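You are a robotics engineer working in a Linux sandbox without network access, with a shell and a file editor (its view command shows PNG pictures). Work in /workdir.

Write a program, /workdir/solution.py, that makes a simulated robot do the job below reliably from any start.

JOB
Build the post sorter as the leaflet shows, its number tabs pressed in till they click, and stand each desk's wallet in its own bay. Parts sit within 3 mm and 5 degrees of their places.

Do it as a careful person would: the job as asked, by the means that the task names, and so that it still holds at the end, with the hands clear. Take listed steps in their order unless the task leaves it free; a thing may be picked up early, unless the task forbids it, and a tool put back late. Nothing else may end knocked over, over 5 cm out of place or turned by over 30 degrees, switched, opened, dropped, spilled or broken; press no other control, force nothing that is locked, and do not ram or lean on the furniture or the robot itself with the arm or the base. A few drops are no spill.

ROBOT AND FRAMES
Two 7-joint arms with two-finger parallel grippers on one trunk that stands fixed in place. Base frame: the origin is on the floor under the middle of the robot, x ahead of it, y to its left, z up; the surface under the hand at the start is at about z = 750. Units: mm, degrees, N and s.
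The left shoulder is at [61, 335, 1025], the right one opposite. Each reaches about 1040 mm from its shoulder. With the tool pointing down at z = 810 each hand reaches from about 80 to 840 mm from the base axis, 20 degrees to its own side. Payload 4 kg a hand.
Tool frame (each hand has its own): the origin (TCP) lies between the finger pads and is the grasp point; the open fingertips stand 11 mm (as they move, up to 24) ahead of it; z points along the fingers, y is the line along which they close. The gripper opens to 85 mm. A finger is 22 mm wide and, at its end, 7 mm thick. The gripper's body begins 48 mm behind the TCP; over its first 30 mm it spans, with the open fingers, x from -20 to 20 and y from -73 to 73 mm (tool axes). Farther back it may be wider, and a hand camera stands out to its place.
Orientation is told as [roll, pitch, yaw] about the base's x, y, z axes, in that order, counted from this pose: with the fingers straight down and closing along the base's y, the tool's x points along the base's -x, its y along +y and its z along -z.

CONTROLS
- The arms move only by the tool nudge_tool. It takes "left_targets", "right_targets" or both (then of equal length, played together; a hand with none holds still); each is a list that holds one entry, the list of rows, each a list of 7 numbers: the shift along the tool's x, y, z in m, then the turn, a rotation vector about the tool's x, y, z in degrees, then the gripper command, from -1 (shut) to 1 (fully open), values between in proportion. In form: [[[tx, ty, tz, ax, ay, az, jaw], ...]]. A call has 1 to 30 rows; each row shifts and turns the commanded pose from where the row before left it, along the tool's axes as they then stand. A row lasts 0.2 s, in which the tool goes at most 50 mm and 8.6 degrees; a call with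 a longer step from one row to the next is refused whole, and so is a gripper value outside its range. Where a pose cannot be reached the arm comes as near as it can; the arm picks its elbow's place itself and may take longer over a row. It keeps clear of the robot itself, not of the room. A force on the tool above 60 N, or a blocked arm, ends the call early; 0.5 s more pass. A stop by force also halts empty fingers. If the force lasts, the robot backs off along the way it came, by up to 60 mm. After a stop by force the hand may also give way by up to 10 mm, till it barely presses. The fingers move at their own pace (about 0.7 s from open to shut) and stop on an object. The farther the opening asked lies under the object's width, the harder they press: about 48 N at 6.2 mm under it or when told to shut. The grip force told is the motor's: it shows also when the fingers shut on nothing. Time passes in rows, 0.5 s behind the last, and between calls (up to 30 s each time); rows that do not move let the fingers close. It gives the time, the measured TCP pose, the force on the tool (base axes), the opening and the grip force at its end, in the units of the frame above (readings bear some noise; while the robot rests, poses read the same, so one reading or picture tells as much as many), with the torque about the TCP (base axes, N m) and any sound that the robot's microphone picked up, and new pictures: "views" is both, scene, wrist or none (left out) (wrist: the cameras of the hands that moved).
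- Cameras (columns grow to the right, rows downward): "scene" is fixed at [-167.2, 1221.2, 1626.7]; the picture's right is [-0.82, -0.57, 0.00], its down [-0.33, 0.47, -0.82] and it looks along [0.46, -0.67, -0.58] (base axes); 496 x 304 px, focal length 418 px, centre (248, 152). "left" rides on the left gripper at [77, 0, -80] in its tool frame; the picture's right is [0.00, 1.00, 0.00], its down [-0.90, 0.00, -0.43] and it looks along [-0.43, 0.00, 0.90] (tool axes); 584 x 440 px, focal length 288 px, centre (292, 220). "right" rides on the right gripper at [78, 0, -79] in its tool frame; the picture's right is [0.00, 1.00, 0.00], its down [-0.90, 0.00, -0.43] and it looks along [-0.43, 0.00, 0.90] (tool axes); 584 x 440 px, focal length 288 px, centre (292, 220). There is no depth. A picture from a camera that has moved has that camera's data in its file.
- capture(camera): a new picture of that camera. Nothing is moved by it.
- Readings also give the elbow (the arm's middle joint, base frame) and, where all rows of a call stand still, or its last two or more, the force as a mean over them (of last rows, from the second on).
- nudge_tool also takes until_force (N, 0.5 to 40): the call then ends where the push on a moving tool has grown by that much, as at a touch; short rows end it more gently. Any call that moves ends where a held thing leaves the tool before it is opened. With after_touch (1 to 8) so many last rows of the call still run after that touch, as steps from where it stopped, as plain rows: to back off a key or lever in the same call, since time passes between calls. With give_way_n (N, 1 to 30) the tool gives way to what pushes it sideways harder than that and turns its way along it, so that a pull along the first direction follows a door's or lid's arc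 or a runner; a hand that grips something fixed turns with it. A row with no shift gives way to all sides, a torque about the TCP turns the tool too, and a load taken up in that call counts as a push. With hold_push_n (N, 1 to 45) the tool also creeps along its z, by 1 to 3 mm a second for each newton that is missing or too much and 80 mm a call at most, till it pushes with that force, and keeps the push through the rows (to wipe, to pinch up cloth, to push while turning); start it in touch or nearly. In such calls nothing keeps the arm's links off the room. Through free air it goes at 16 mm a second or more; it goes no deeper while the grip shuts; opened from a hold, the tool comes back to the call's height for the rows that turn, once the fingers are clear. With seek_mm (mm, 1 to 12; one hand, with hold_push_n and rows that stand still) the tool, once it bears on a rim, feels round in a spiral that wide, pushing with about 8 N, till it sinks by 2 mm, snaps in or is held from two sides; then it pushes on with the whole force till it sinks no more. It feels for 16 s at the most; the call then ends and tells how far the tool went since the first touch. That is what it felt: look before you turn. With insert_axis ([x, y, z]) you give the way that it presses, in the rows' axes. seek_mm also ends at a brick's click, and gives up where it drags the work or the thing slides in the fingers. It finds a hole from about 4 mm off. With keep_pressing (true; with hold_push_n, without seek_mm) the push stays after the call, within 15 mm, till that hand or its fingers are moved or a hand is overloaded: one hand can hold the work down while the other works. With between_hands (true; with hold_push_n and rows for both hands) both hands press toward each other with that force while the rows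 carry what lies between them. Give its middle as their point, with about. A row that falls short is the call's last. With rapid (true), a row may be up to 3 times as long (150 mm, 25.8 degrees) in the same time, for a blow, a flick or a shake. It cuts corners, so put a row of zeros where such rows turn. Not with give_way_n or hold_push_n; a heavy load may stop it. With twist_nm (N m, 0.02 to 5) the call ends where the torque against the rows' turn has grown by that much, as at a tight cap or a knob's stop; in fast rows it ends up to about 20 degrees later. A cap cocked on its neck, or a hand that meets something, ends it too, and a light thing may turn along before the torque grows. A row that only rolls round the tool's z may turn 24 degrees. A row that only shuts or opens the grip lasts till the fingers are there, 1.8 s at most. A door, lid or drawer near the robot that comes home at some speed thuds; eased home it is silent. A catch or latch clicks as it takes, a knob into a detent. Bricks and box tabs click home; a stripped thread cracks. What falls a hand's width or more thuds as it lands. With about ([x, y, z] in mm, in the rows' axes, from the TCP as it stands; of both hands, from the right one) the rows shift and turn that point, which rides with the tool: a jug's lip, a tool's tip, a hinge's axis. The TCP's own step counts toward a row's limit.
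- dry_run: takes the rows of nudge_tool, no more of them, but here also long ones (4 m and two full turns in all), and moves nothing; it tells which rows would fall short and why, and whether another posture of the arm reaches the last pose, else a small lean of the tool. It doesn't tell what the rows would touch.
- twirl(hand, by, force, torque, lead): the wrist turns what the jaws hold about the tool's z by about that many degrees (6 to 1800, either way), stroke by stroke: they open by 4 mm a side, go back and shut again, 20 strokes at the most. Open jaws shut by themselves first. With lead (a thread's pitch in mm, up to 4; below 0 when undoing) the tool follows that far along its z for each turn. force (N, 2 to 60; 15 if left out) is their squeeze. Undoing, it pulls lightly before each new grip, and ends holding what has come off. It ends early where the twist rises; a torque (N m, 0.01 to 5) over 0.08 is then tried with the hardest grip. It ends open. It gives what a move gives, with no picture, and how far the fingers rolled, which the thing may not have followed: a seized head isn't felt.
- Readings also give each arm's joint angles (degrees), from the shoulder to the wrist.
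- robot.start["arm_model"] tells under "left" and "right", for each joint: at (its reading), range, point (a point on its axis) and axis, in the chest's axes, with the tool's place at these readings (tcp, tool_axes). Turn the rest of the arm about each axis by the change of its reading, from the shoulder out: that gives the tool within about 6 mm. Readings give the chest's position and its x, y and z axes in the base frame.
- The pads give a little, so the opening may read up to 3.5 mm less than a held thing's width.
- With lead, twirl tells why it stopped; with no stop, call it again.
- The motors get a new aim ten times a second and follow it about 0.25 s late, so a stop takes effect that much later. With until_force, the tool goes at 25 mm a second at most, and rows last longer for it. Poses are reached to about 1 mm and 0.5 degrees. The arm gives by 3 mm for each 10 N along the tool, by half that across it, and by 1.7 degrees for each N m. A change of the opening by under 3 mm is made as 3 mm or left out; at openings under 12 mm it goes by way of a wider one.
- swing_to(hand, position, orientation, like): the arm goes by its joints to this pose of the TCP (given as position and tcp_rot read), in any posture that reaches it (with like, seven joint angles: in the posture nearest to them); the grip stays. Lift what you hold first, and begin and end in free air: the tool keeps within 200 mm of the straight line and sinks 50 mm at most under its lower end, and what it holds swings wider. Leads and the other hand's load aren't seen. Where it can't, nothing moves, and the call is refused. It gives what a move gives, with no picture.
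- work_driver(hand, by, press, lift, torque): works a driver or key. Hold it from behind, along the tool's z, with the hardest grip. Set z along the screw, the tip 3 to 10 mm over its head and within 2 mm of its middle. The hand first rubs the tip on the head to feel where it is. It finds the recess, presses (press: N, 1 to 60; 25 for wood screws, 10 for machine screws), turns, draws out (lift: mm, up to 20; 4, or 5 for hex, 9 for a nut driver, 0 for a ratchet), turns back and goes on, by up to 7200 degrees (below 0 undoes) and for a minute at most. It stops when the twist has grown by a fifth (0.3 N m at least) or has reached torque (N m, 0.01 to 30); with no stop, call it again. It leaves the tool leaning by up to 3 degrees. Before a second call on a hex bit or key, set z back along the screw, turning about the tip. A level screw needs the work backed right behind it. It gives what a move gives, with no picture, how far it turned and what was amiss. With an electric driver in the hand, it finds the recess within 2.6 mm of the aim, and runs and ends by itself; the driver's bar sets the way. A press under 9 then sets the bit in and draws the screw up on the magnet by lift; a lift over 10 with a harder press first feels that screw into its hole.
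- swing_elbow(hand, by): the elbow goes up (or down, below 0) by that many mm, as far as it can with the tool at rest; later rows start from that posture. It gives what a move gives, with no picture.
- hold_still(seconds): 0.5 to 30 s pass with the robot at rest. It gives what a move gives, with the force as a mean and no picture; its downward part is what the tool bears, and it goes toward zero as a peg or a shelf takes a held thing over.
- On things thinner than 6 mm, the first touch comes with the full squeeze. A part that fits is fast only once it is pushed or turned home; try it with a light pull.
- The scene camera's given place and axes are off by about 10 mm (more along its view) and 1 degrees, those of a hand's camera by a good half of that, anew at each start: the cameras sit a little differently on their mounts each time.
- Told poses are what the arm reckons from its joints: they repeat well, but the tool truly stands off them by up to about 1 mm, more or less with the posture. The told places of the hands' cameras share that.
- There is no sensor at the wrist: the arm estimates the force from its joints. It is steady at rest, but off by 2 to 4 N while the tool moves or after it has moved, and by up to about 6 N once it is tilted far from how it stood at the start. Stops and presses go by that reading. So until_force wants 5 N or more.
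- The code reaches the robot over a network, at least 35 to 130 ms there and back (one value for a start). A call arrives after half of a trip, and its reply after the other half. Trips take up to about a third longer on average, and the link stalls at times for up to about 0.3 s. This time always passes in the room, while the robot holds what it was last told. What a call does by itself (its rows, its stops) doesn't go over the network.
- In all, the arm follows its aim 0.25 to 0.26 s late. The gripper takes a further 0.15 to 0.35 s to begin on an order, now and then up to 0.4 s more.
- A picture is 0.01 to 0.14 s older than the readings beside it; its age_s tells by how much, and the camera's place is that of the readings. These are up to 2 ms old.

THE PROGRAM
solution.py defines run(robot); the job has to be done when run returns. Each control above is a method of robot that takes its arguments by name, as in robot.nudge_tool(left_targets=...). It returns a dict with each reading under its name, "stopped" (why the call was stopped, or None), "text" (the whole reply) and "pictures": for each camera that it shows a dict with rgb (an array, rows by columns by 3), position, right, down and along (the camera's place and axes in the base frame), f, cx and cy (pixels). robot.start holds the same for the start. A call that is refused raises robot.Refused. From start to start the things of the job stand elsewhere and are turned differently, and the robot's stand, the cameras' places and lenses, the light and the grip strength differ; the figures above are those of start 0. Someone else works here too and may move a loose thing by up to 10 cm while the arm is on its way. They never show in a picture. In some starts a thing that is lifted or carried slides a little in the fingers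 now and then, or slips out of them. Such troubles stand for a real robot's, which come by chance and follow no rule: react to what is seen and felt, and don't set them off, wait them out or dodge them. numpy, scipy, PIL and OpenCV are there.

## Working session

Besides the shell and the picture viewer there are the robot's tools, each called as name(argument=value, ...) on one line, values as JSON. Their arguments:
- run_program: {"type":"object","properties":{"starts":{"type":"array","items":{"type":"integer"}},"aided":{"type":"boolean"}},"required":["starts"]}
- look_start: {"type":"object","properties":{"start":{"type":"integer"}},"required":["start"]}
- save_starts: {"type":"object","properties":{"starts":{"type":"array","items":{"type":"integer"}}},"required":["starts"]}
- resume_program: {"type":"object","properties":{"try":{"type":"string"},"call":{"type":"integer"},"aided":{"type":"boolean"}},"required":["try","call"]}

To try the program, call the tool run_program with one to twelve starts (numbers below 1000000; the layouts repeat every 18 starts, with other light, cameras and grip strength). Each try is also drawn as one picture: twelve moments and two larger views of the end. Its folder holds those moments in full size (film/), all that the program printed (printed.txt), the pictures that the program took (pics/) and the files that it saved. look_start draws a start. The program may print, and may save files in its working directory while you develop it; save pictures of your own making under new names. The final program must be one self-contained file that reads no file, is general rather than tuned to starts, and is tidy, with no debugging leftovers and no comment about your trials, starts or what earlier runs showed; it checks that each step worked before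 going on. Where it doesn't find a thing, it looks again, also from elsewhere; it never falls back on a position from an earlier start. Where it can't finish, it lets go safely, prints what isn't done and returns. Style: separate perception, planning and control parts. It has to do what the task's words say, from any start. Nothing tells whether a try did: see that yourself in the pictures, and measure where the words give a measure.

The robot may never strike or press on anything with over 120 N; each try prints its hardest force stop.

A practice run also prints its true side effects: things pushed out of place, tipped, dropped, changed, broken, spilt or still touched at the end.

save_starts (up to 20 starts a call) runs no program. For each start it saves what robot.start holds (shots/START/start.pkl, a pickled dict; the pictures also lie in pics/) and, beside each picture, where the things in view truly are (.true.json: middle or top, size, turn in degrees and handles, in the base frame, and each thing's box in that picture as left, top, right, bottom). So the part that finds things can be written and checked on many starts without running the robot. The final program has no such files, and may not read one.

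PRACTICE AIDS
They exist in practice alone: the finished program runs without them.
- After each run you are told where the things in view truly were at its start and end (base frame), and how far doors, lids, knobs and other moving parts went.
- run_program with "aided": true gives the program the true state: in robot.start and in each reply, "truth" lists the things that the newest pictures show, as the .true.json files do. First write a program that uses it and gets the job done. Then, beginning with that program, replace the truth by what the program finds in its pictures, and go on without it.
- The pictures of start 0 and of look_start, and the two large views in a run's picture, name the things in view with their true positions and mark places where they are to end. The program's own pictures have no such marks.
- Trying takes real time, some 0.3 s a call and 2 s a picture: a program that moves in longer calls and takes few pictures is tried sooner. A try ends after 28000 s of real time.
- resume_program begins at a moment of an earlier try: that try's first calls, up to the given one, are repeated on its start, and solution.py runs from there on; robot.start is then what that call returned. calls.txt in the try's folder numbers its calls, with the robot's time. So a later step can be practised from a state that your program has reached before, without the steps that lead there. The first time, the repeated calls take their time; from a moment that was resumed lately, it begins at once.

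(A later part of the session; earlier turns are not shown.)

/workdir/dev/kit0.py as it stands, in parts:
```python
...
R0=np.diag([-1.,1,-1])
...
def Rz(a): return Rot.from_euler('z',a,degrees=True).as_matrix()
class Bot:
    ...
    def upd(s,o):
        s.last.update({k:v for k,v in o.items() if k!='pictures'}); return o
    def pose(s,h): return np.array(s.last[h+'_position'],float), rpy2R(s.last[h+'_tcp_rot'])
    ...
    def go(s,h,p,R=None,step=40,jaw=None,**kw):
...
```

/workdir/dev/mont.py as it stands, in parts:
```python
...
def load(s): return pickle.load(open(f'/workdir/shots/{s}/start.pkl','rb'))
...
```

```bash
cd /workdir; cat > dev/tile.py <<'E'
#!/usr/bin/env python3
# tile.py out cols scale rot files...
import sys,numpy as np,cv2,os
out,cols,sc,rot=sys.argv[1],int(sys.argv[2]),float(sys.argv[3]),int(sys.argv[4])
ims=[]
for f in sys.argv[5:]:
    crop=None
    if ':' in f: f,c=f.split(':'); crop=list(map(int,c.split(',')))
    im=cv2.imread(f)
    if crop: im=im[crop[1]:crop[3],crop[0]:crop[2]]
    if rot: im=im[::-1,::-1]
    im=cv2.resize(im,None,fx=sc,fy=sc,interpolation=cv2.INTER_CUBIC if sc>=1 else cv2.INTER_AREA)
    cv2.putText(im,os.path.basename(f)[:-4],(4,14),0,0.45,(0,255,255),1)
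    ims.append(im)
H=max(i.shape[0] for i in ims);W=max(i.shape[1] for i in ims)
ims=[np.pad(i,((0,H-i.shape[0]),(0,W-i.shape[1]),(0,0))) for i in ims]
while len(ims)%cols: ims.append(np.zeros_like(ims[0]))
cv2.imwrite(out,np.vstack([np.hstack(ims[r:r+cols]) for r in range(0,len(ims),cols)]))
E
ls runs/004_start0/pics/*.png; P=runs/004_start0/pics; python3 dev/tile.py v/a.png 2 1.6 1 $P/002_left.png $P/004_left.png $P/008_left.png $P/010_left.png;  python3 dev/tile.py v/b.png 2 1.6 1 $P/012_left.png $P/016_left.png $P/019_left.png $P/021_left.png
```

```text
runs/004_start0/pics/000_left.png
runs/004_start0/pics/000_right.png
runs/004_start0/pics/000_scene.png
runs/004_start0/pics/002_left.png
runs/004_start0/pics/005_left.png
runs/004_start0/pics/010_left.png
runs/004_start0/pics/012_left.png
runs/004_start0/pics/014_left.png
runs/004_start0/pics/016_left.png
runs/004_start0/pics/019_left.png
runs/004_start0/pics/023_left.png
runs/004_start0/pics/025_left.png[ WARN:0@0.074] global loadsave.cpp:275 findDecoder imread_('runs/004_start0/pics/004_left.png'): can't open/read file: check file path/integrity
Traceback (most recent call last):
  File "/workdir/dev/tile.py", line 11, in <module>
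    if rot: im=im[::-1,::-1]
               ~~^^^^^^^^^^^
TypeError: 'NoneType' object is not subscriptable
[ WARN:0@0.071] global loadsave.cpp:275 findDecoder imread_('runs/004_start0/pics/021_left.png'): can't open/read file: check file path/integrity
Traceback (most recent call last):
  File "/workdir/dev/tile.py", line 11, in <module>
    if rot: im=im[::-1,::-1]
               ~~^^^^^^^^^^^
TypeError: 'NoneType' object is not subscriptable
```

View /workdir/v/a.png

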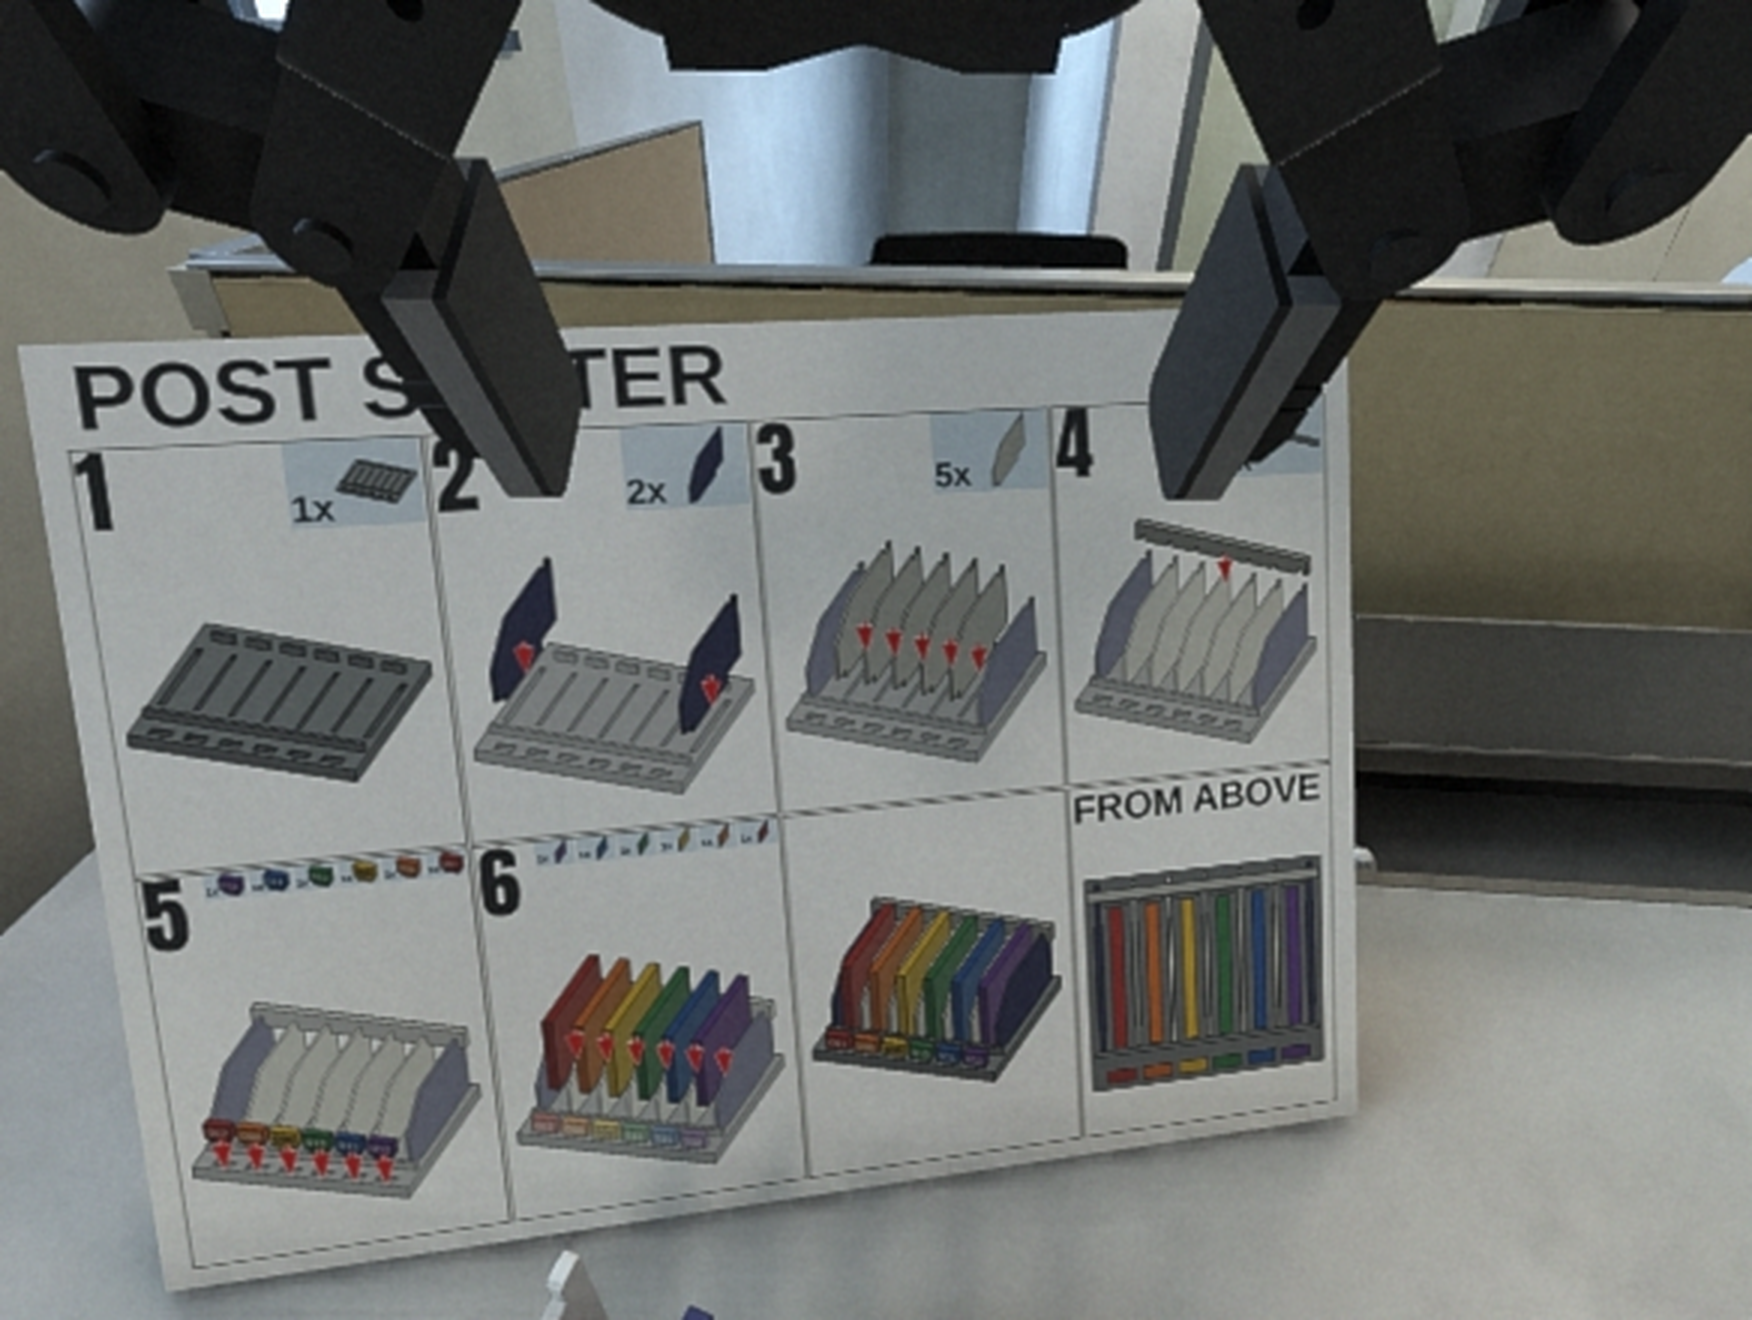

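View /workdir/v/b.png

```text
The path /workdir/v/b.png does not exist. Please provide a valid path.
```

```bash
cd /workdir; P=runs/004_start0/pics; python3 dev/tile.py v/a.png 2 1.6 1 $P/002_left.png $P/005_left.png $P/010_left.png $P/012_left.png;  python3 dev/tile.py v/b.png 2 1.6 1 $P/014_left.png $P/019_left.png $P/023_left.png $P/025_left.png
```

```text
(no output)
```

View /workdir/v/a.png

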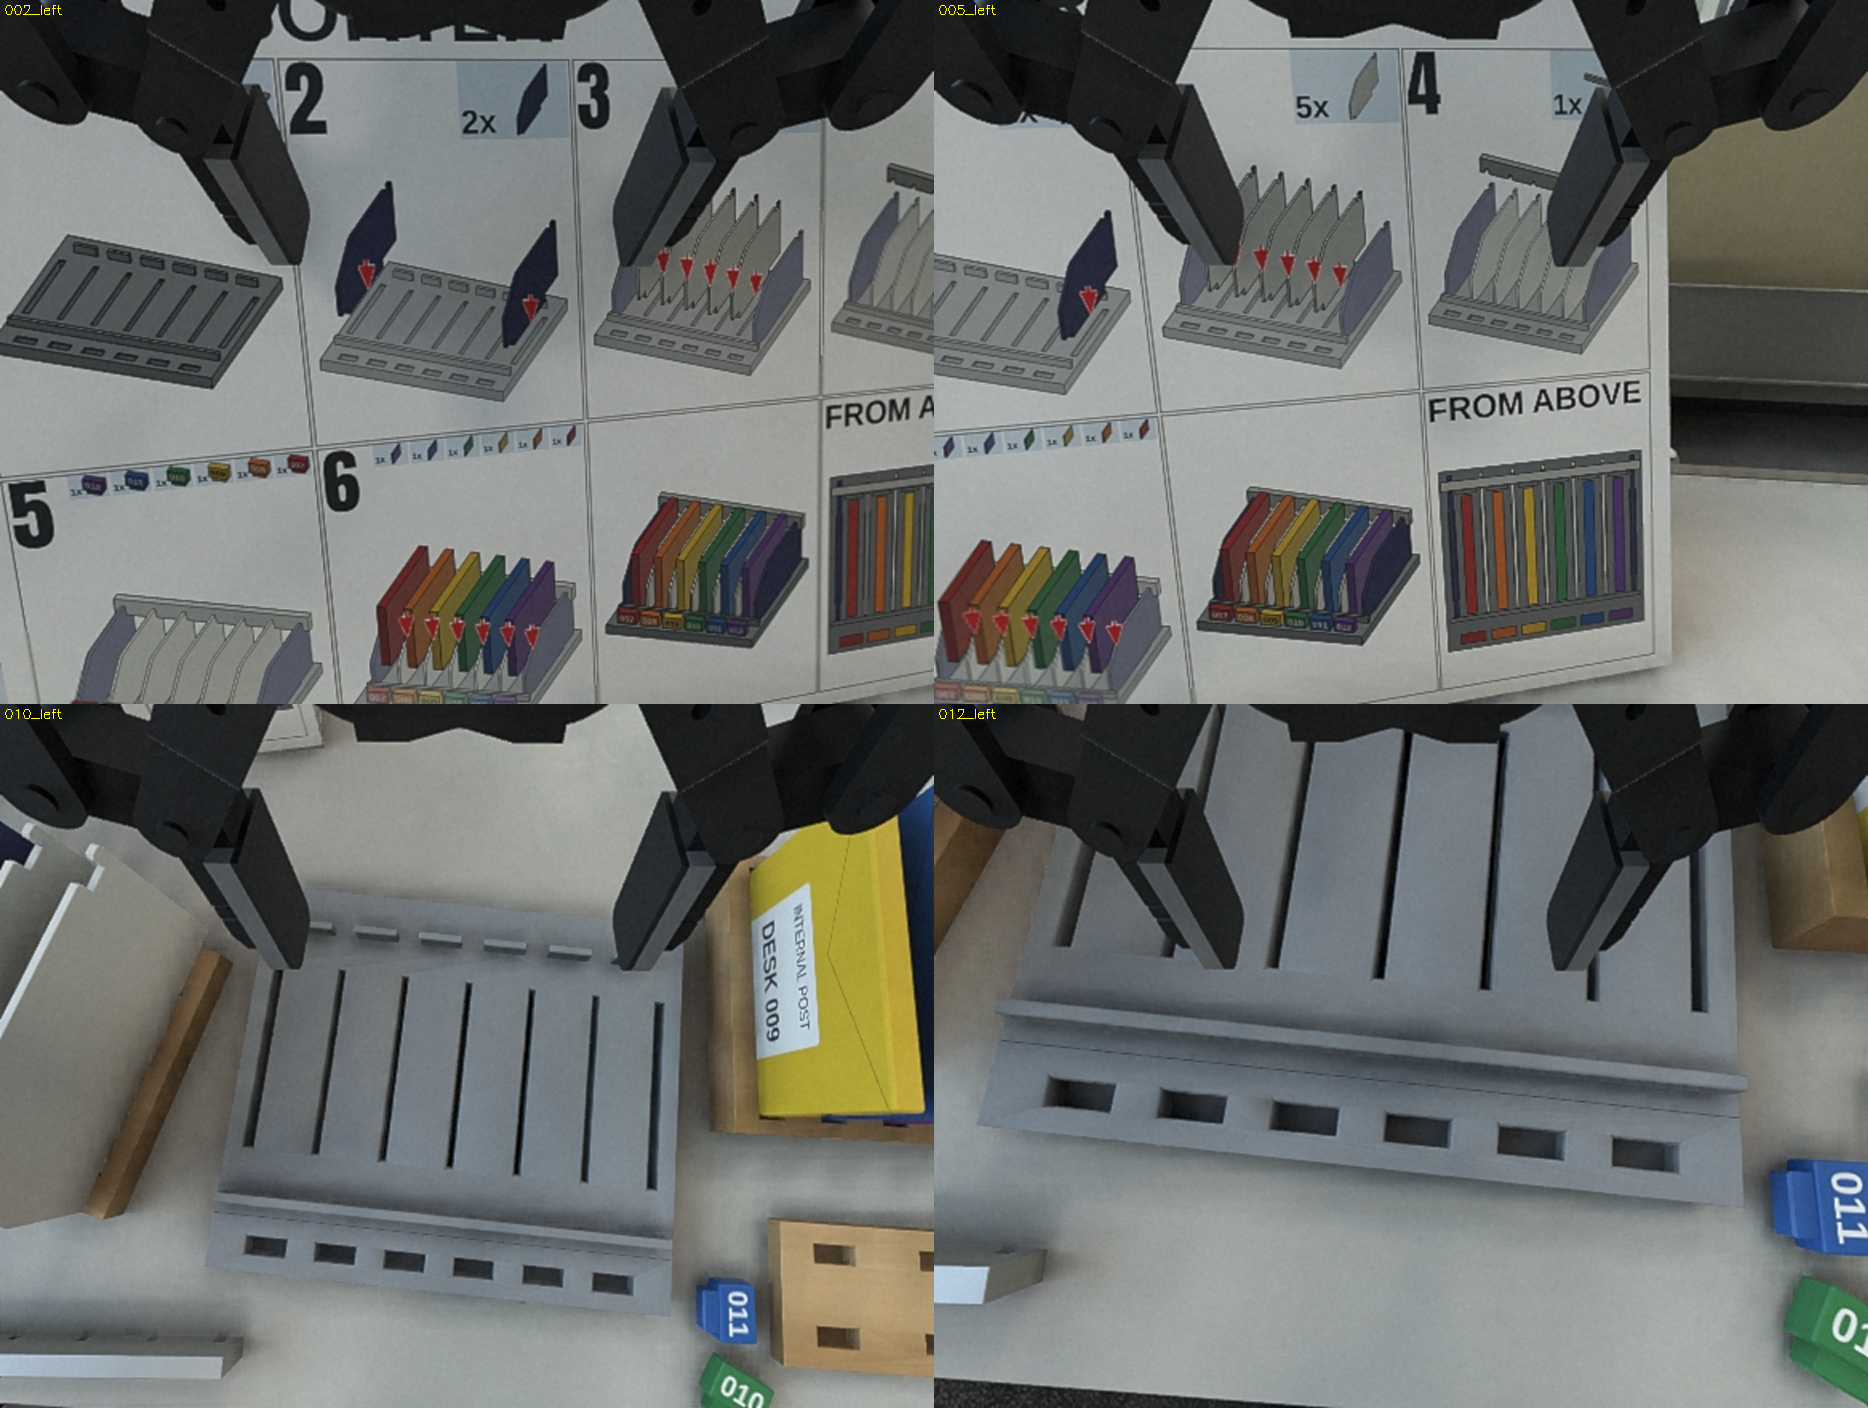

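View /workdir/v/b.png

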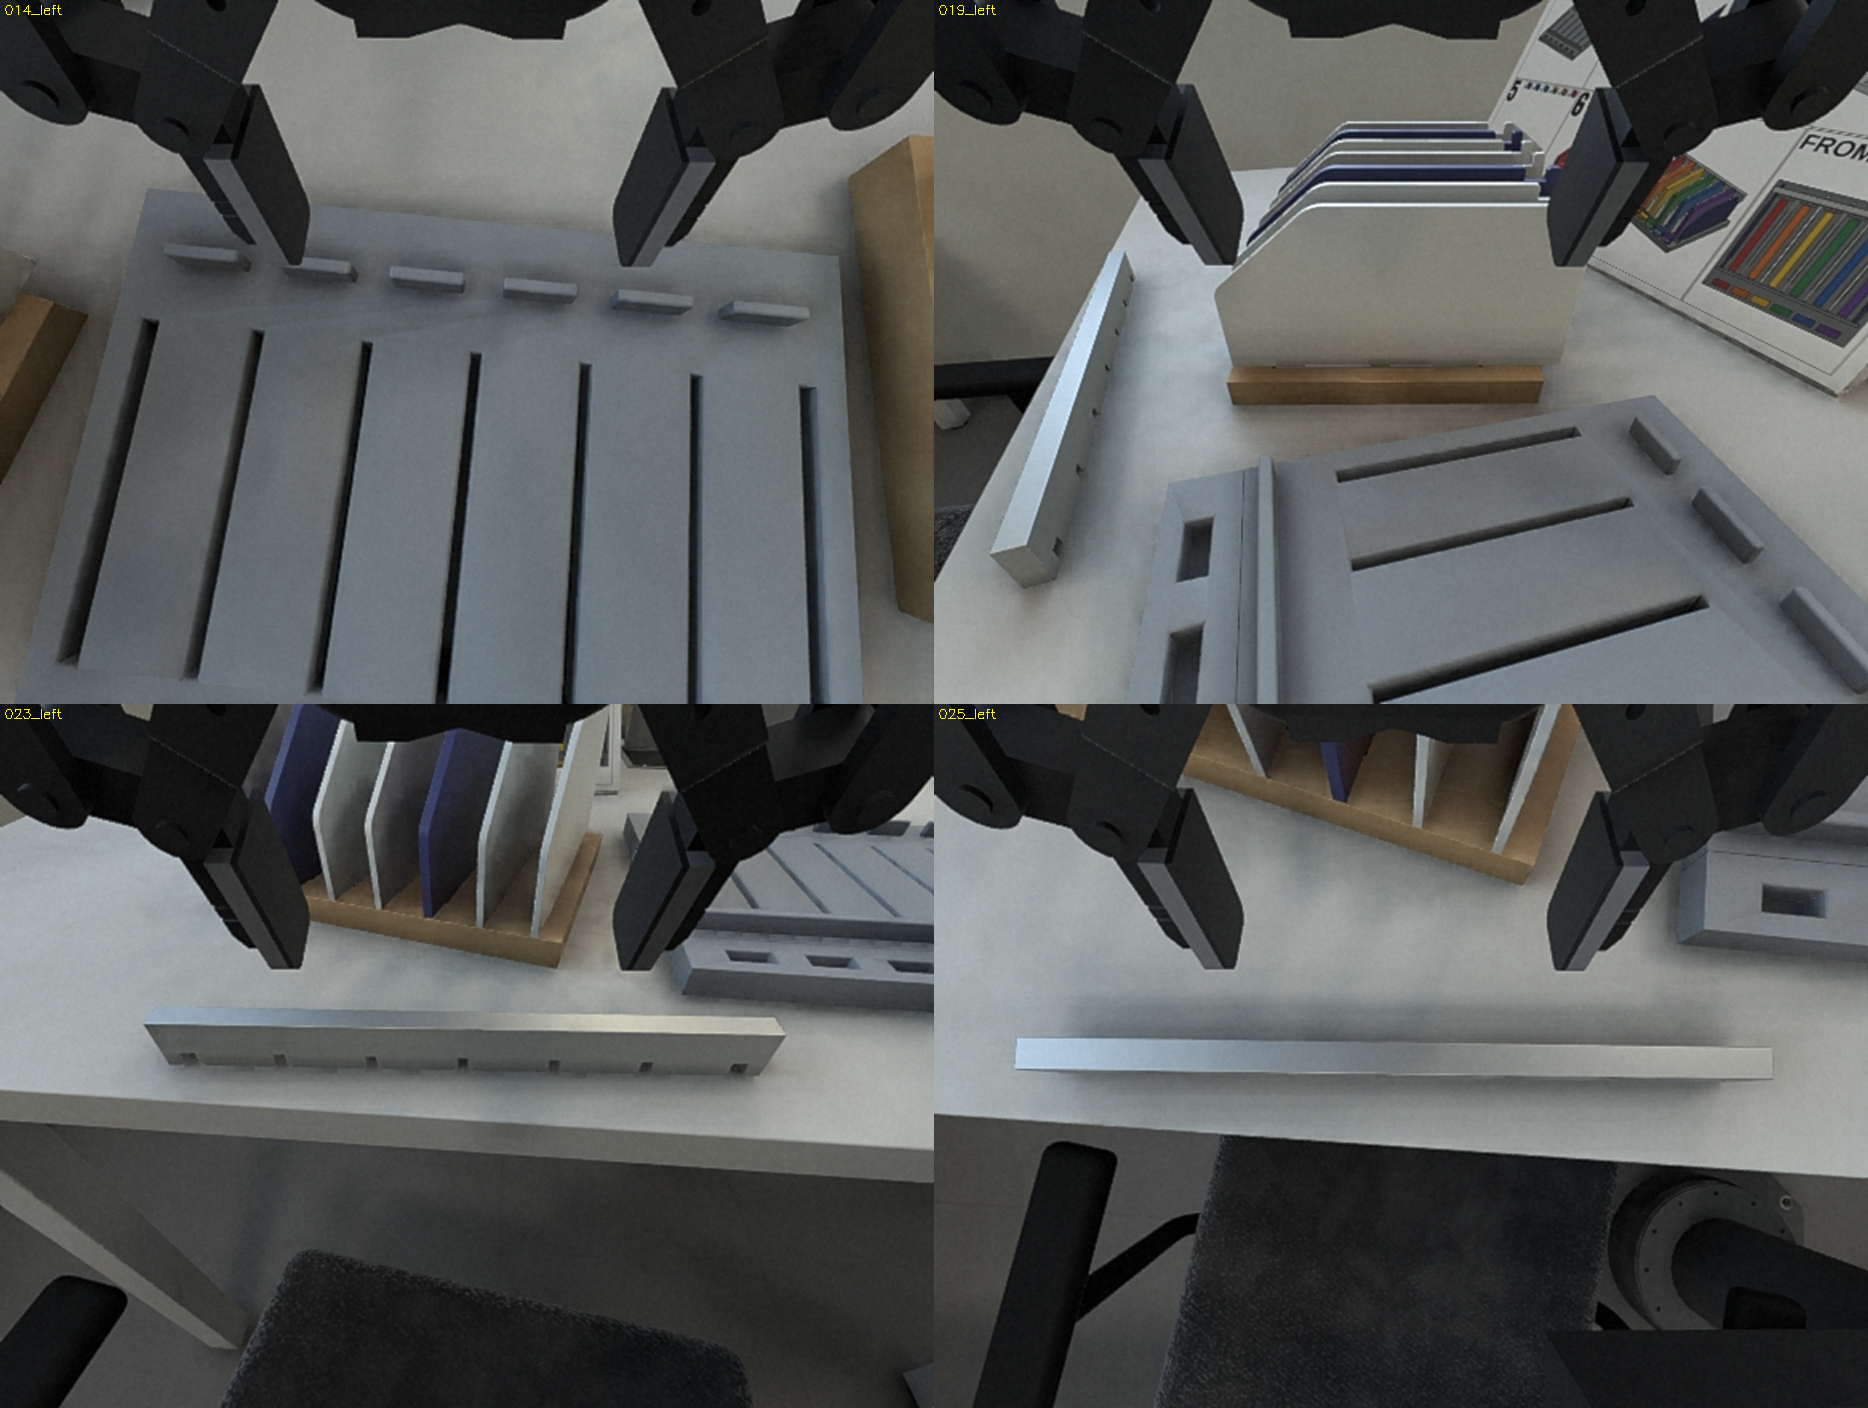

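```bash
cd /workdir; cat > solution.py <<'E'
exec(open('/workdir/dev/kit0.py').read())
import pickle
def run(robot):
    b=Bot(robot); log=[]
    def shot(h):
        o=robot.capture(camera=h); log.append((dict(b.last,pictures=None),o['pictures'][h]))
    def turn(h,p,yaw,R=R0):
        y0=b.yaw
        n=int(np.ceil(abs(yaw-y0)/100))
        p0=b.pose(h)[0]
        for i in range(1,max(n,1)+1):
            t=i/max(n,1)
            b.go(h,p0+(np.array(p)-p0)*t,Rz(y0+(yaw-y0)*t)@R)
        b.yaw=yaw
    b.yaw=0
    b.go('right',[300,-400,1150],R0)
    turn('left',[480,272,950],-10); shot('left')
    for k in range(3):
        o=b.upd(robot.nudge_tool(left_targets=[[[0,0,0,0,0,0,1]]])); print('zero',o['left_position'],o['left_tcp_rot'],o['time'])
    for k in range(8):
        o=b.upd(robot.nudge_tool(left_targets=[[[0,0.0003*(1 if k<4 else -1),0,0,0,0,1]]])); print('y',o['left_position'],o['left_tcp_rot'],o['time'])
    for k in range(8):
        o=b.upd(robot.nudge_tool(left_targets=[[[0,0,0,0,0,0.15*(1 if k<4 else -1),1]]])); print('rz',o['left_position'],o['left_tcp_rot'],o['time'])
    o=b.upd(robot.hold_still(seconds=3)); print('still',o['left_position'],o['left_tcp_rot'],o['time'])
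    for yaw in [-60,-120,-180,-240,-300]:
        turn('left',[480,272,950],yaw); shot('left')
    turn('left',[463,272,880],-270); shot('left')
    turn('left',[463,272,850],-186); shot('left')
    turn('left',[400,272,850],-186); shot('left')
    turn('left',[463,272,880],-96); shot('left')
    turn('left',[463,272,1050],-96); shot('left')
    Ry=lambda a:Rot.from_euler('y',a,degrees=True).as_matrix()
    turn('left',[463,272,950],-186,Ry(25)@R0); shot('left')
    turn('left',[463,272,950],-186,Ry(-20)@R0); shot('left')
    turn('left',[463,272,900],-20,Ry(25)@R0); shot('left')
    for j in [0.5,0,-0.5,-1]:
        b.upd(robot.nudge_tool(left_targets=[[[0,0,0,0,0,0,j]]])); print(b.last['left_width'],b.last['left_finger_force'],b.last['time']); shot('left')
    print(b.last['text'])
    print(robot.dry_run(left_targets=[[[0,0.5,0,0,0,0,1],[0,0,0,0,0,-90,1]]]))
    pickle.dump(log,open('log.pkl','wb'))
E
```

```text
(no output)
```

run_program(starts=[0])

```text
start 0: the program ran to its end; ended at 59 s after 59 calls; force stops 0; side effects: none; picture: runs/005_start0/film.png
truly, at the start (base frame, mm): sorter base middle [463.0, 272.0, 766.0], turned -96.0 degrees; bay divider middle [543.0, 659.0, 809.0], turned -109.0 degrees; end wall middle [532.0, 628.0, 809.0], turned -109.0 degrees; bay divider middle [521.0, 597.0, 809.0], turned -109.0 degrees; bay divider middle [510.0, 566.0, 809.0], turned -109.0 degrees; end wall middle [500.0, 534.0, 809.0], turned -109.0 degrees; bay divider middle [489.0, 503.0, 809.0], turned -109.0 degrees; bay divider middle [478.0, 472.0, 809.0], turned -109.0 degrees; comb rail middle [305.0, 543.0, 763.0], turned -91.0 degrees; red post wallet middle [518.0, -39.0, 811.0], turned -93.0 degrees; orange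 post wallet middle [514.0, -115.0, 811.0], turned -93.0 degrees; yellow post wallet middle [525.0, 75.0, 811.0], turned -93.0 degrees; green post wallet middle [516.0, -77.0, 811.0], turned -93.0 degrees; blue post wallet middle [522.0, 37.0, 811.0], turned -93.0 degrees; purple post wallet middle [520.0, -1.0, 811.0], turned -93.0 degrees; red number tab middle [435.0, -204.0, 757.0], turned -156.0 degrees
truly, at the end (base frame, mm): sorter base middle [463.0, 272.0, 766.0], turned -96.0 degrees; bay divider middle [543.0, 659.0, 809.0], turned -109.0 degrees; end wall middle [532.0, 628.0, 809.0], turned -109.0 degrees; bay divider middle [521.0, 597.0, 809.0], turned -109.0 degrees; bay divider middle [510.0, 566.0, 809.0], turned -109.0 degrees; end wall middle [500.0, 534.0, 809.0], turned -109.0 degrees; bay divider middle [489.0, 503.0, 809.0], turned -109.0 degrees; bay divider middle [478.0, 472.0, 809.0], turned -109.0 degrees; comb rail middle [305.0, 543.0, 763.0], turned -91.0 degrees; red post wallet middle [518.0, -39.0, 811.0], turned -93.0 degrees; orange post wallet middle [514.0, -115.0, 811.0], turned -93.0 degrees; yellow post wallet middle [525.0, 75.0, 811.0], turned -93.0 degrees; green post wallet middle [516.0, -77.0, 811.0], turned -93.0 degrees; blue post wallet middle [522.0, 37.0, 811.0], turned -93.0 degrees; purple post wallet middle [520.0, -1.0, 811.0], turned -93.0 degrees; red number tab middle [435.0, -204.0, 757.0], turned -156.0 degrees
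2. 850.] -> [399.5 272.2 849.7] err [-0.5  0.2 -0.3] [-0.03 -0.3  -0.2 ] [-1.0, -1.0, 0.6] [4.1, 22.6, -6.9, 121.8, 4.7, 35.6, -8.1] None
left go [463. 272. 880.] -> [463.5 271.8 879.8] err [ 0.5 -0.2 -0.2] [ 0.1  -0.01  0.6 ] [-0.7, 0.8, 2.2] [21.2, 25.6, 18.0, 108.7, -10.3, 47.3, -82.5] None
left go [ 463.  272. 1050.] -> [ 462.6  272.5 1050.2] err [-0.4  0.5  0.2] [-0.2   0.02 -0.  ] [-0.3, -0.3, -1.0] [23.2, 14.0, 20.0, 90.2, -5.1, 76.8, -86.6] None
left go [463. 272. 950.] -> [463.3 272.4 949.8] err [ 0.3  0.4 -0.2] [ 0.45 -0.05 -0.29] [-1.3, 0.2, 2.7] [15.0, 6.1, 6.4, 126.5, 2.1, 22.5, -4.1] None
left go [463. 272. 950.] -> [463.2 271.3 949.5] err [ 0.2 -0.7 -0.5] [-0.48 -0.05 -0.13] [0.8, -0.8, -2.3] [9.5, 33.0, 3.4, 82.8, -2.4, 84.2, 0.6] None
left go [463.1 271.6 924.8] -> [463.1 272.6 925.1] err [0.  1.  0.4] [ 0.17 -0.13  0.16] [0.6, -1.5, 1.2] [48.5, 26.5, 31.1, 106.0, 14.3, 54.8, -105.6] None
left go [463. 272. 900.] -> [462.9 271.8 900.3] err [-0.1 -0.2  0.3] [ 0.14  0.38 -0.1 ] [-1.7, 0.4, 0.0] [34.6, 45.2, 42.9, 83.0, -18.5, 86.2, -149.7] None
64.3 0.1 54.7
42.4 0.0 56.1
21.1 0.2 57.3
0.0 34.6 58.5
time: 58.5
left_position: [463.0, 271.9, 900.2]
left_tcp_rot: [-0.1, 25.4, -20.2]
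left_wrist_force: [-1.8, 0.6, 0.3]
left_mean force: [-1.76, 0.67, 0.21]
left_moment: [-0.1, 0.01, 0.1]
left_width: 0.0
left_finger_force: 34.6
left_joint angles: [34.6, 45.2, 42.8, 83.0, -18.5, 86.2, -149.6]
left_elbow: [312.2, 165.0, 1318.1]
right_position: [300.0, -400.3, 1150.1]
right_tcp_rot: [0.0, 0.0, 0.0]
right_wrist_force: [0.5, -1.5, -0.8]
right_mean force: [0.51, -1.46, -0.76]
right_moment: [0.31, 0.32, -0.01]
right_width: 85.2
right_finger_force: 0.0
right_joint angles: [51.6, -17.8, 47.1, 96.4, 13.0, 95.7, 175.4]
right_elbow: [-11.0, -432.1, 1427.1]
left joints allow a turn about the tool's z of: [360.0, -60.0]
chest position: [0.1, 0.1, 1024.8]
chest axes: [[1.0, 0.0, 0.0], [0.0, 1.0, 0.0], [0.0, 0.0, 1.0]]
{'stopped': None, 'text': 'left hand would fall short: row 1, 2 (row 1: joint 6 at its end (1 is at the shoulder); short by 99.0 mm and 0.0 degrees; no clear posture reaches the last pose from here; it does with the tool turned by [25.0, -9.0, -13.0] degrees about the base axes)', 'left hand would fall short': 'row 1, 2 (row 1: joint 6 at its end (1 is at the shoulder); short by 99.0 mm and 0.0 degrees; no clear posture reaches the last pose from here; it does with the tool turned by [25.0, -9.0, -13.0] degrees about the base axes)', 'pictures': {}}
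```

```bash
cd /workdir; head -42 runs/005_start0/printed.txt | cut -c1-175
```

```text
right go [ 300. -400. 1150.] -> [ 299.8 -400.5 1150.3] err [-0.2 -0.5  0.3] [ 0.3 -0.1  0. ] [1.5, 1.4, 0.8] [51.9, -18.0, 47.4, 96.4, 12.9, 95.7, 175.5] None
left go [480. 272. 950.] -> [480.3 270.8 949.7] err [ 0.3 -1.2 -0.3] [ 0.05  0.3  -0.  ] [0.8, -1.3, -0.6] [25.4, 22.1, 24.2, 99.2, -10.1, 61.1, -167.8] None
zero [480.2, 272.2, 949.9] [-0.2, 0.1, -10.0] 5.3
zero [480.2, 272.2, 950.0] [-0.1, 0.1, -10.0] 6.0
zero [480.2, 272.2, 949.9] [-0.1, 0.1, -10.0] 6.8
y [480.2, 272.2, 949.9] [-0.1, 0.1, -10.0] 7.5
y [480.2, 272.2, 949.9] [-0.1, 0.1, -10.0] 8.2
y [481.1, 272.5, 950.0] [-0.1, 0.1, -10.0] 9.0
y [480.5, 273.5, 949.9] [-0.1, 0.1, -10.0] 9.7
y [480.6, 273.4, 950.1] [-0.1, 0.1, -10.0] 10.5
y [480.1, 272.0, 949.9] [-0.1, 0.1, -10.0] 11.2
y [480.1, 272.1, 950.0] [-0.1, 0.1, -10.0] 11.9
y [480.1, 272.1, 949.9] [-0.1, 0.1, -10.0] 12.7
rz [480.1, 272.1, 950.0] [-0.1, 0.1, -10.0] 13.4
rz [480.1, 272.1, 949.9] [-0.1, 0.1, -10.0] 14.2
rz [480.1, 272.2, 949.9] [-0.1, 0.1, -10.5] 14.9
rz [480.1, 272.1, 950.0] [-0.1, 0.1, -10.5] 15.7
rz [480.1, 272.1, 949.9] [-0.1, 0.1, -10.5] 16.4
rz [480.1, 272.1, 950.0] [-0.1, 0.1, -10.5] 17.1
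rz [480.1, 272.0, 950.0] [-0.1, 0.1, -10.0] 17.9
rz [480.1, 272.1, 949.9] [-0.1, 0.1, -10.0] 18.6
still [480.1, 272.1, 950.0] [-0.1, 0.1, -10.0] 22.2
left go [480. 272. 950.] -> [480.3 271.5 950.2] err [ 0.3 -0.5  0.2] [ 0.1  -0.17 -0.3 ] [-1.9, 0.3, -1.3] [17.7, 21.2, 13.5, 99.3, -5.5, 60.0, -122.1] None
left go [480. 272. 950.] -> [480.  272.5 950.1] err [0.  0.5 0.1] [-0.05 -0.09  0.3 ] [0.5, -0.6, 0.5] [8.4, 21.1, 1.1, 99.0, -0.4, 59.8, -67.5] None
left go [480. 272. 950.] -> [480.2 272.4 949.8] err [ 0.2  0.4 -0.2] [ 0.2 -0.  -0.1] [-0.4, -2.8, 1.5] [-2.4, 22.1, -14.0, 98.5, 6.2, 60.2, -13.6] None
left go [480. 272. 950.] -> [480.1 272.2 950. ] err [0.1 0.2 0. ] [-0.11  0.4  -0.2 ] [0.4, -0.7, -0.5] [-11.8, 24.1, -27.2, 97.8, 12.0, 61.5, 41.0] None
left go [480. 272. 950.] -> [479.1 271.7 949.6] err [-0.9 -0.3 -0.4] [ 0.07 -0.27  0.3 ] [1.1, -0.2, -0.1] [-20.9, 26.7, -41.5, 98.3, 19.8, 62.2, 92.8] None
left go [463. 272. 880.] -> [463.3 271.5 879.9] err [ 0.3 -0.5 -0.1] [-0.2  0.3 -0.1] [1.4, 0.5, -0.5] [-14.0, 29.1, -30.9, 107.1, 19.0, 49.2, 63.7] None
left go [463. 272. 850.] -> [463.5 271.9 850.7] err [ 0.5 -0.1  0.7] [-0.01 -0.1  -0.  ] [-0.3, -1.2, -0.3] [3.2, 28.6, -6.6, 110.0, 4.7, 41.6, -6.6] None
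left go [400. 272. 850.] -> [399.5 272.2 849.7] err [-0.5  0.2 -0.3] [-0.03 -0.3  -0.2 ] [-1.0, -1.0, 0.6] [4.1, 22.6, -6.9, 121.8, 4.7, 35.6, -8.1] None
left go [463. 272. 880.] -> [463.5 271.8 879.8] err [ 0.5 -0.2 -0.2] [ 0.1  -0.01  0.6 ] [-0.7, 0.8, 2.2] [21.2, 25.6, 18.0, 108.7, -10.3, 47.3, -82.5] None
left go [ 463.  272. 1050.] -> [ 462.6  272.5 1050.2] err [-0.4  0.5  0.2] [-0.2   0.02 -0.  ] [-0.3, -0.3, -1.0] [23.2, 14.0, 20.0, 90.2, -5.1, 76.8, -86.6] None
left go [463. 272. 950.] -> [463.3 272.4 949.8] err [ 0.3  0.4 -0.2] [ 0.45 -0.05 -0.29] [-1.3, 0.2, 2.7] [15.0, 6.1, 6.4, 126.5, 2.1, 22.5, -4.1] None
left go [463. 272. 950.] -> [463.2 271.3 949.5] err [ 0.2 -0.7 -0.5] [-0.48 -0.05 -0.13] [0.8, -0.8, -2.3] [9.5, 33.0, 3.4, 82.8, -2.4, 84.2, 0.6] None
left go [463.1 271.6 924.8] -> [463.1 272.6 925.1] err [0.  1.  0.4] [ 0.17 -0.13  0.16] [0.6, -1.5, 1.2] [48.5, 26.5, 31.1, 106.0, 14.3, 54.8, -105.6] None
left go [463. 272. 900.] -> [462.9 271.8 900.3] err [-0.1 -0.2  0.3] [ 0.14  0.38 -0.1 ] [-1.7, 0.4, 0.0] [34.6, 45.2, 42.9, 83.0, -18.5, 86.2, -149.7] None
64.3 0.1 54.7
42.4 0.0 56.1
21.1 0.2 57.3
0.0 34.6 58.5
time: 58.5
left_position: [463.0, 271.9, 900.2]
```

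```bash
cd /workdir
cat > dev/d1.py <<'E'
import pickle,numpy as np,cv2
from scipy.spatial.transform import Rotation as Rot
log=pickle.load(open('/workdir/runs/005_start0/log.pkl','rb'))
R0=np.diag([-1.,1,-1])
for s,p in log:
    R=Rot.from_euler('xyz',s['left_tcp_rot'],degrees=True).as_matrix()@R0
    C=np.stack([p['right'],p['down'],p['along']],1)
    print((R.T@(p['position']-s['left_position'])).round(1),Rot.from_matrix(R.T@C).as_euler('zyx',degrees=True).round(2),p['age_s'])
def rect(p,z,c,yaw,sc=4,W=320,H=290):
    xs=(np.arange(W*sc)/sc-W/2); ys=-(np.arange(H*sc)/sc-H/2)
    X,Y=np.meshgrid(xs,ys); a=np.radians(yaw)
    P=np.stack([c[0]+X*np.cos(a)-Y*np.sin(a),c[1]+X*np.sin(a)+Y*np.cos(a),np.full_like(X,z)],-1)-p['position']
    u=p['cx']+p['f']*(P@p['right'])/(P@p['along'])-.5; v=p['cy']+p['f']*(P@p['down'])/(P@p['along'])-.5
    im=cv2.remap(p['rgb'],u.astype('f4'),v.astype('f4'),cv2.INTER_CUBIC)
    for x in range(-160,161,20):
        cv2.line(im,(int((x+W/2)*sc),0),(int((x+W/2)*sc),12),(255,0,0)); cv2.putText(im,str(x),(int((x+W/2)*sc)-10,26),0,.4,(255,0,0))
        cv2.line(im,(0,int((H/2-x)*sc)),(12,int((H/2-x)*sc)),(255,0,0)); cv2.putText(im,str(x),(14,int((H/2-x)*sc)+4),0,.4,(255,0,0))
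    return im
cv2.imwrite('/workdir/v/a.png',rect(log[3][1],766,[463,272],-96)[...,::-1])
E
python3 dev/d1.py
```

```text
[ 75.5   1.6 -79.6] [ 90.04 -25.55   0.14] 0.104
[ 75.4   0.9 -79.4] [ 89.92 -25.53   0.1 ] 0.095
[ 75.8   1.2 -79.4] [ 89.95 -25.55   0.  ] 0.102
[ 75.5   1.1 -79.4] [ 89.99 -25.54  -0.16] 0.086
[ 75.8   1.2 -79.6] [ 89.93 -25.44  -0.15] 0.093
[ 75.5   1.  -79.4] [ 8.992e+01 -2.539e+01 -6.000e-02] 0.09
[ 75.9   1.3 -79.3] [ 9.002e+01 -2.546e+01 -7.000e-02] 0.085
[ 75.6   1.3 -79.5] [ 9.004e+01 -2.558e+01 -8.000e-02] 0.104
[ 75.7   1.3 -79.2] [ 8.996e+01 -2.565e+01 -7.000e-02] 0.084
[ 75.7   1.5 -79.5] [ 90.1  -25.53   0.12] 0.084
[ 75.7   1.2 -79.8] [ 9.003e+01 -2.558e+01  8.000e-02] 0.083
[ 75.9   1.1 -79.4] [ 89.99 -25.6   -0.1 ] 0.083
[ 75.4   1.1 -79.1] [ 9.008e+01 -2.562e+01 -1.000e-02] 0.076
[ 75.5   0.9 -79.4] [ 90.08 -25.42   0.17] 0.091
[ 75.6   0.9 -79.4] [ 90.05 -25.51   0.1 ] 0.095
[ 75.5   0.8 -79.4] [ 90.05 -25.41   0.1 ] 0.1
[ 75.5   0.8 -79.4] [ 90.05 -25.42   0.1 ] 0.104
[ 75.5   0.8 -79.4] [ 90.05 -25.41   0.1 ] 0.098
```

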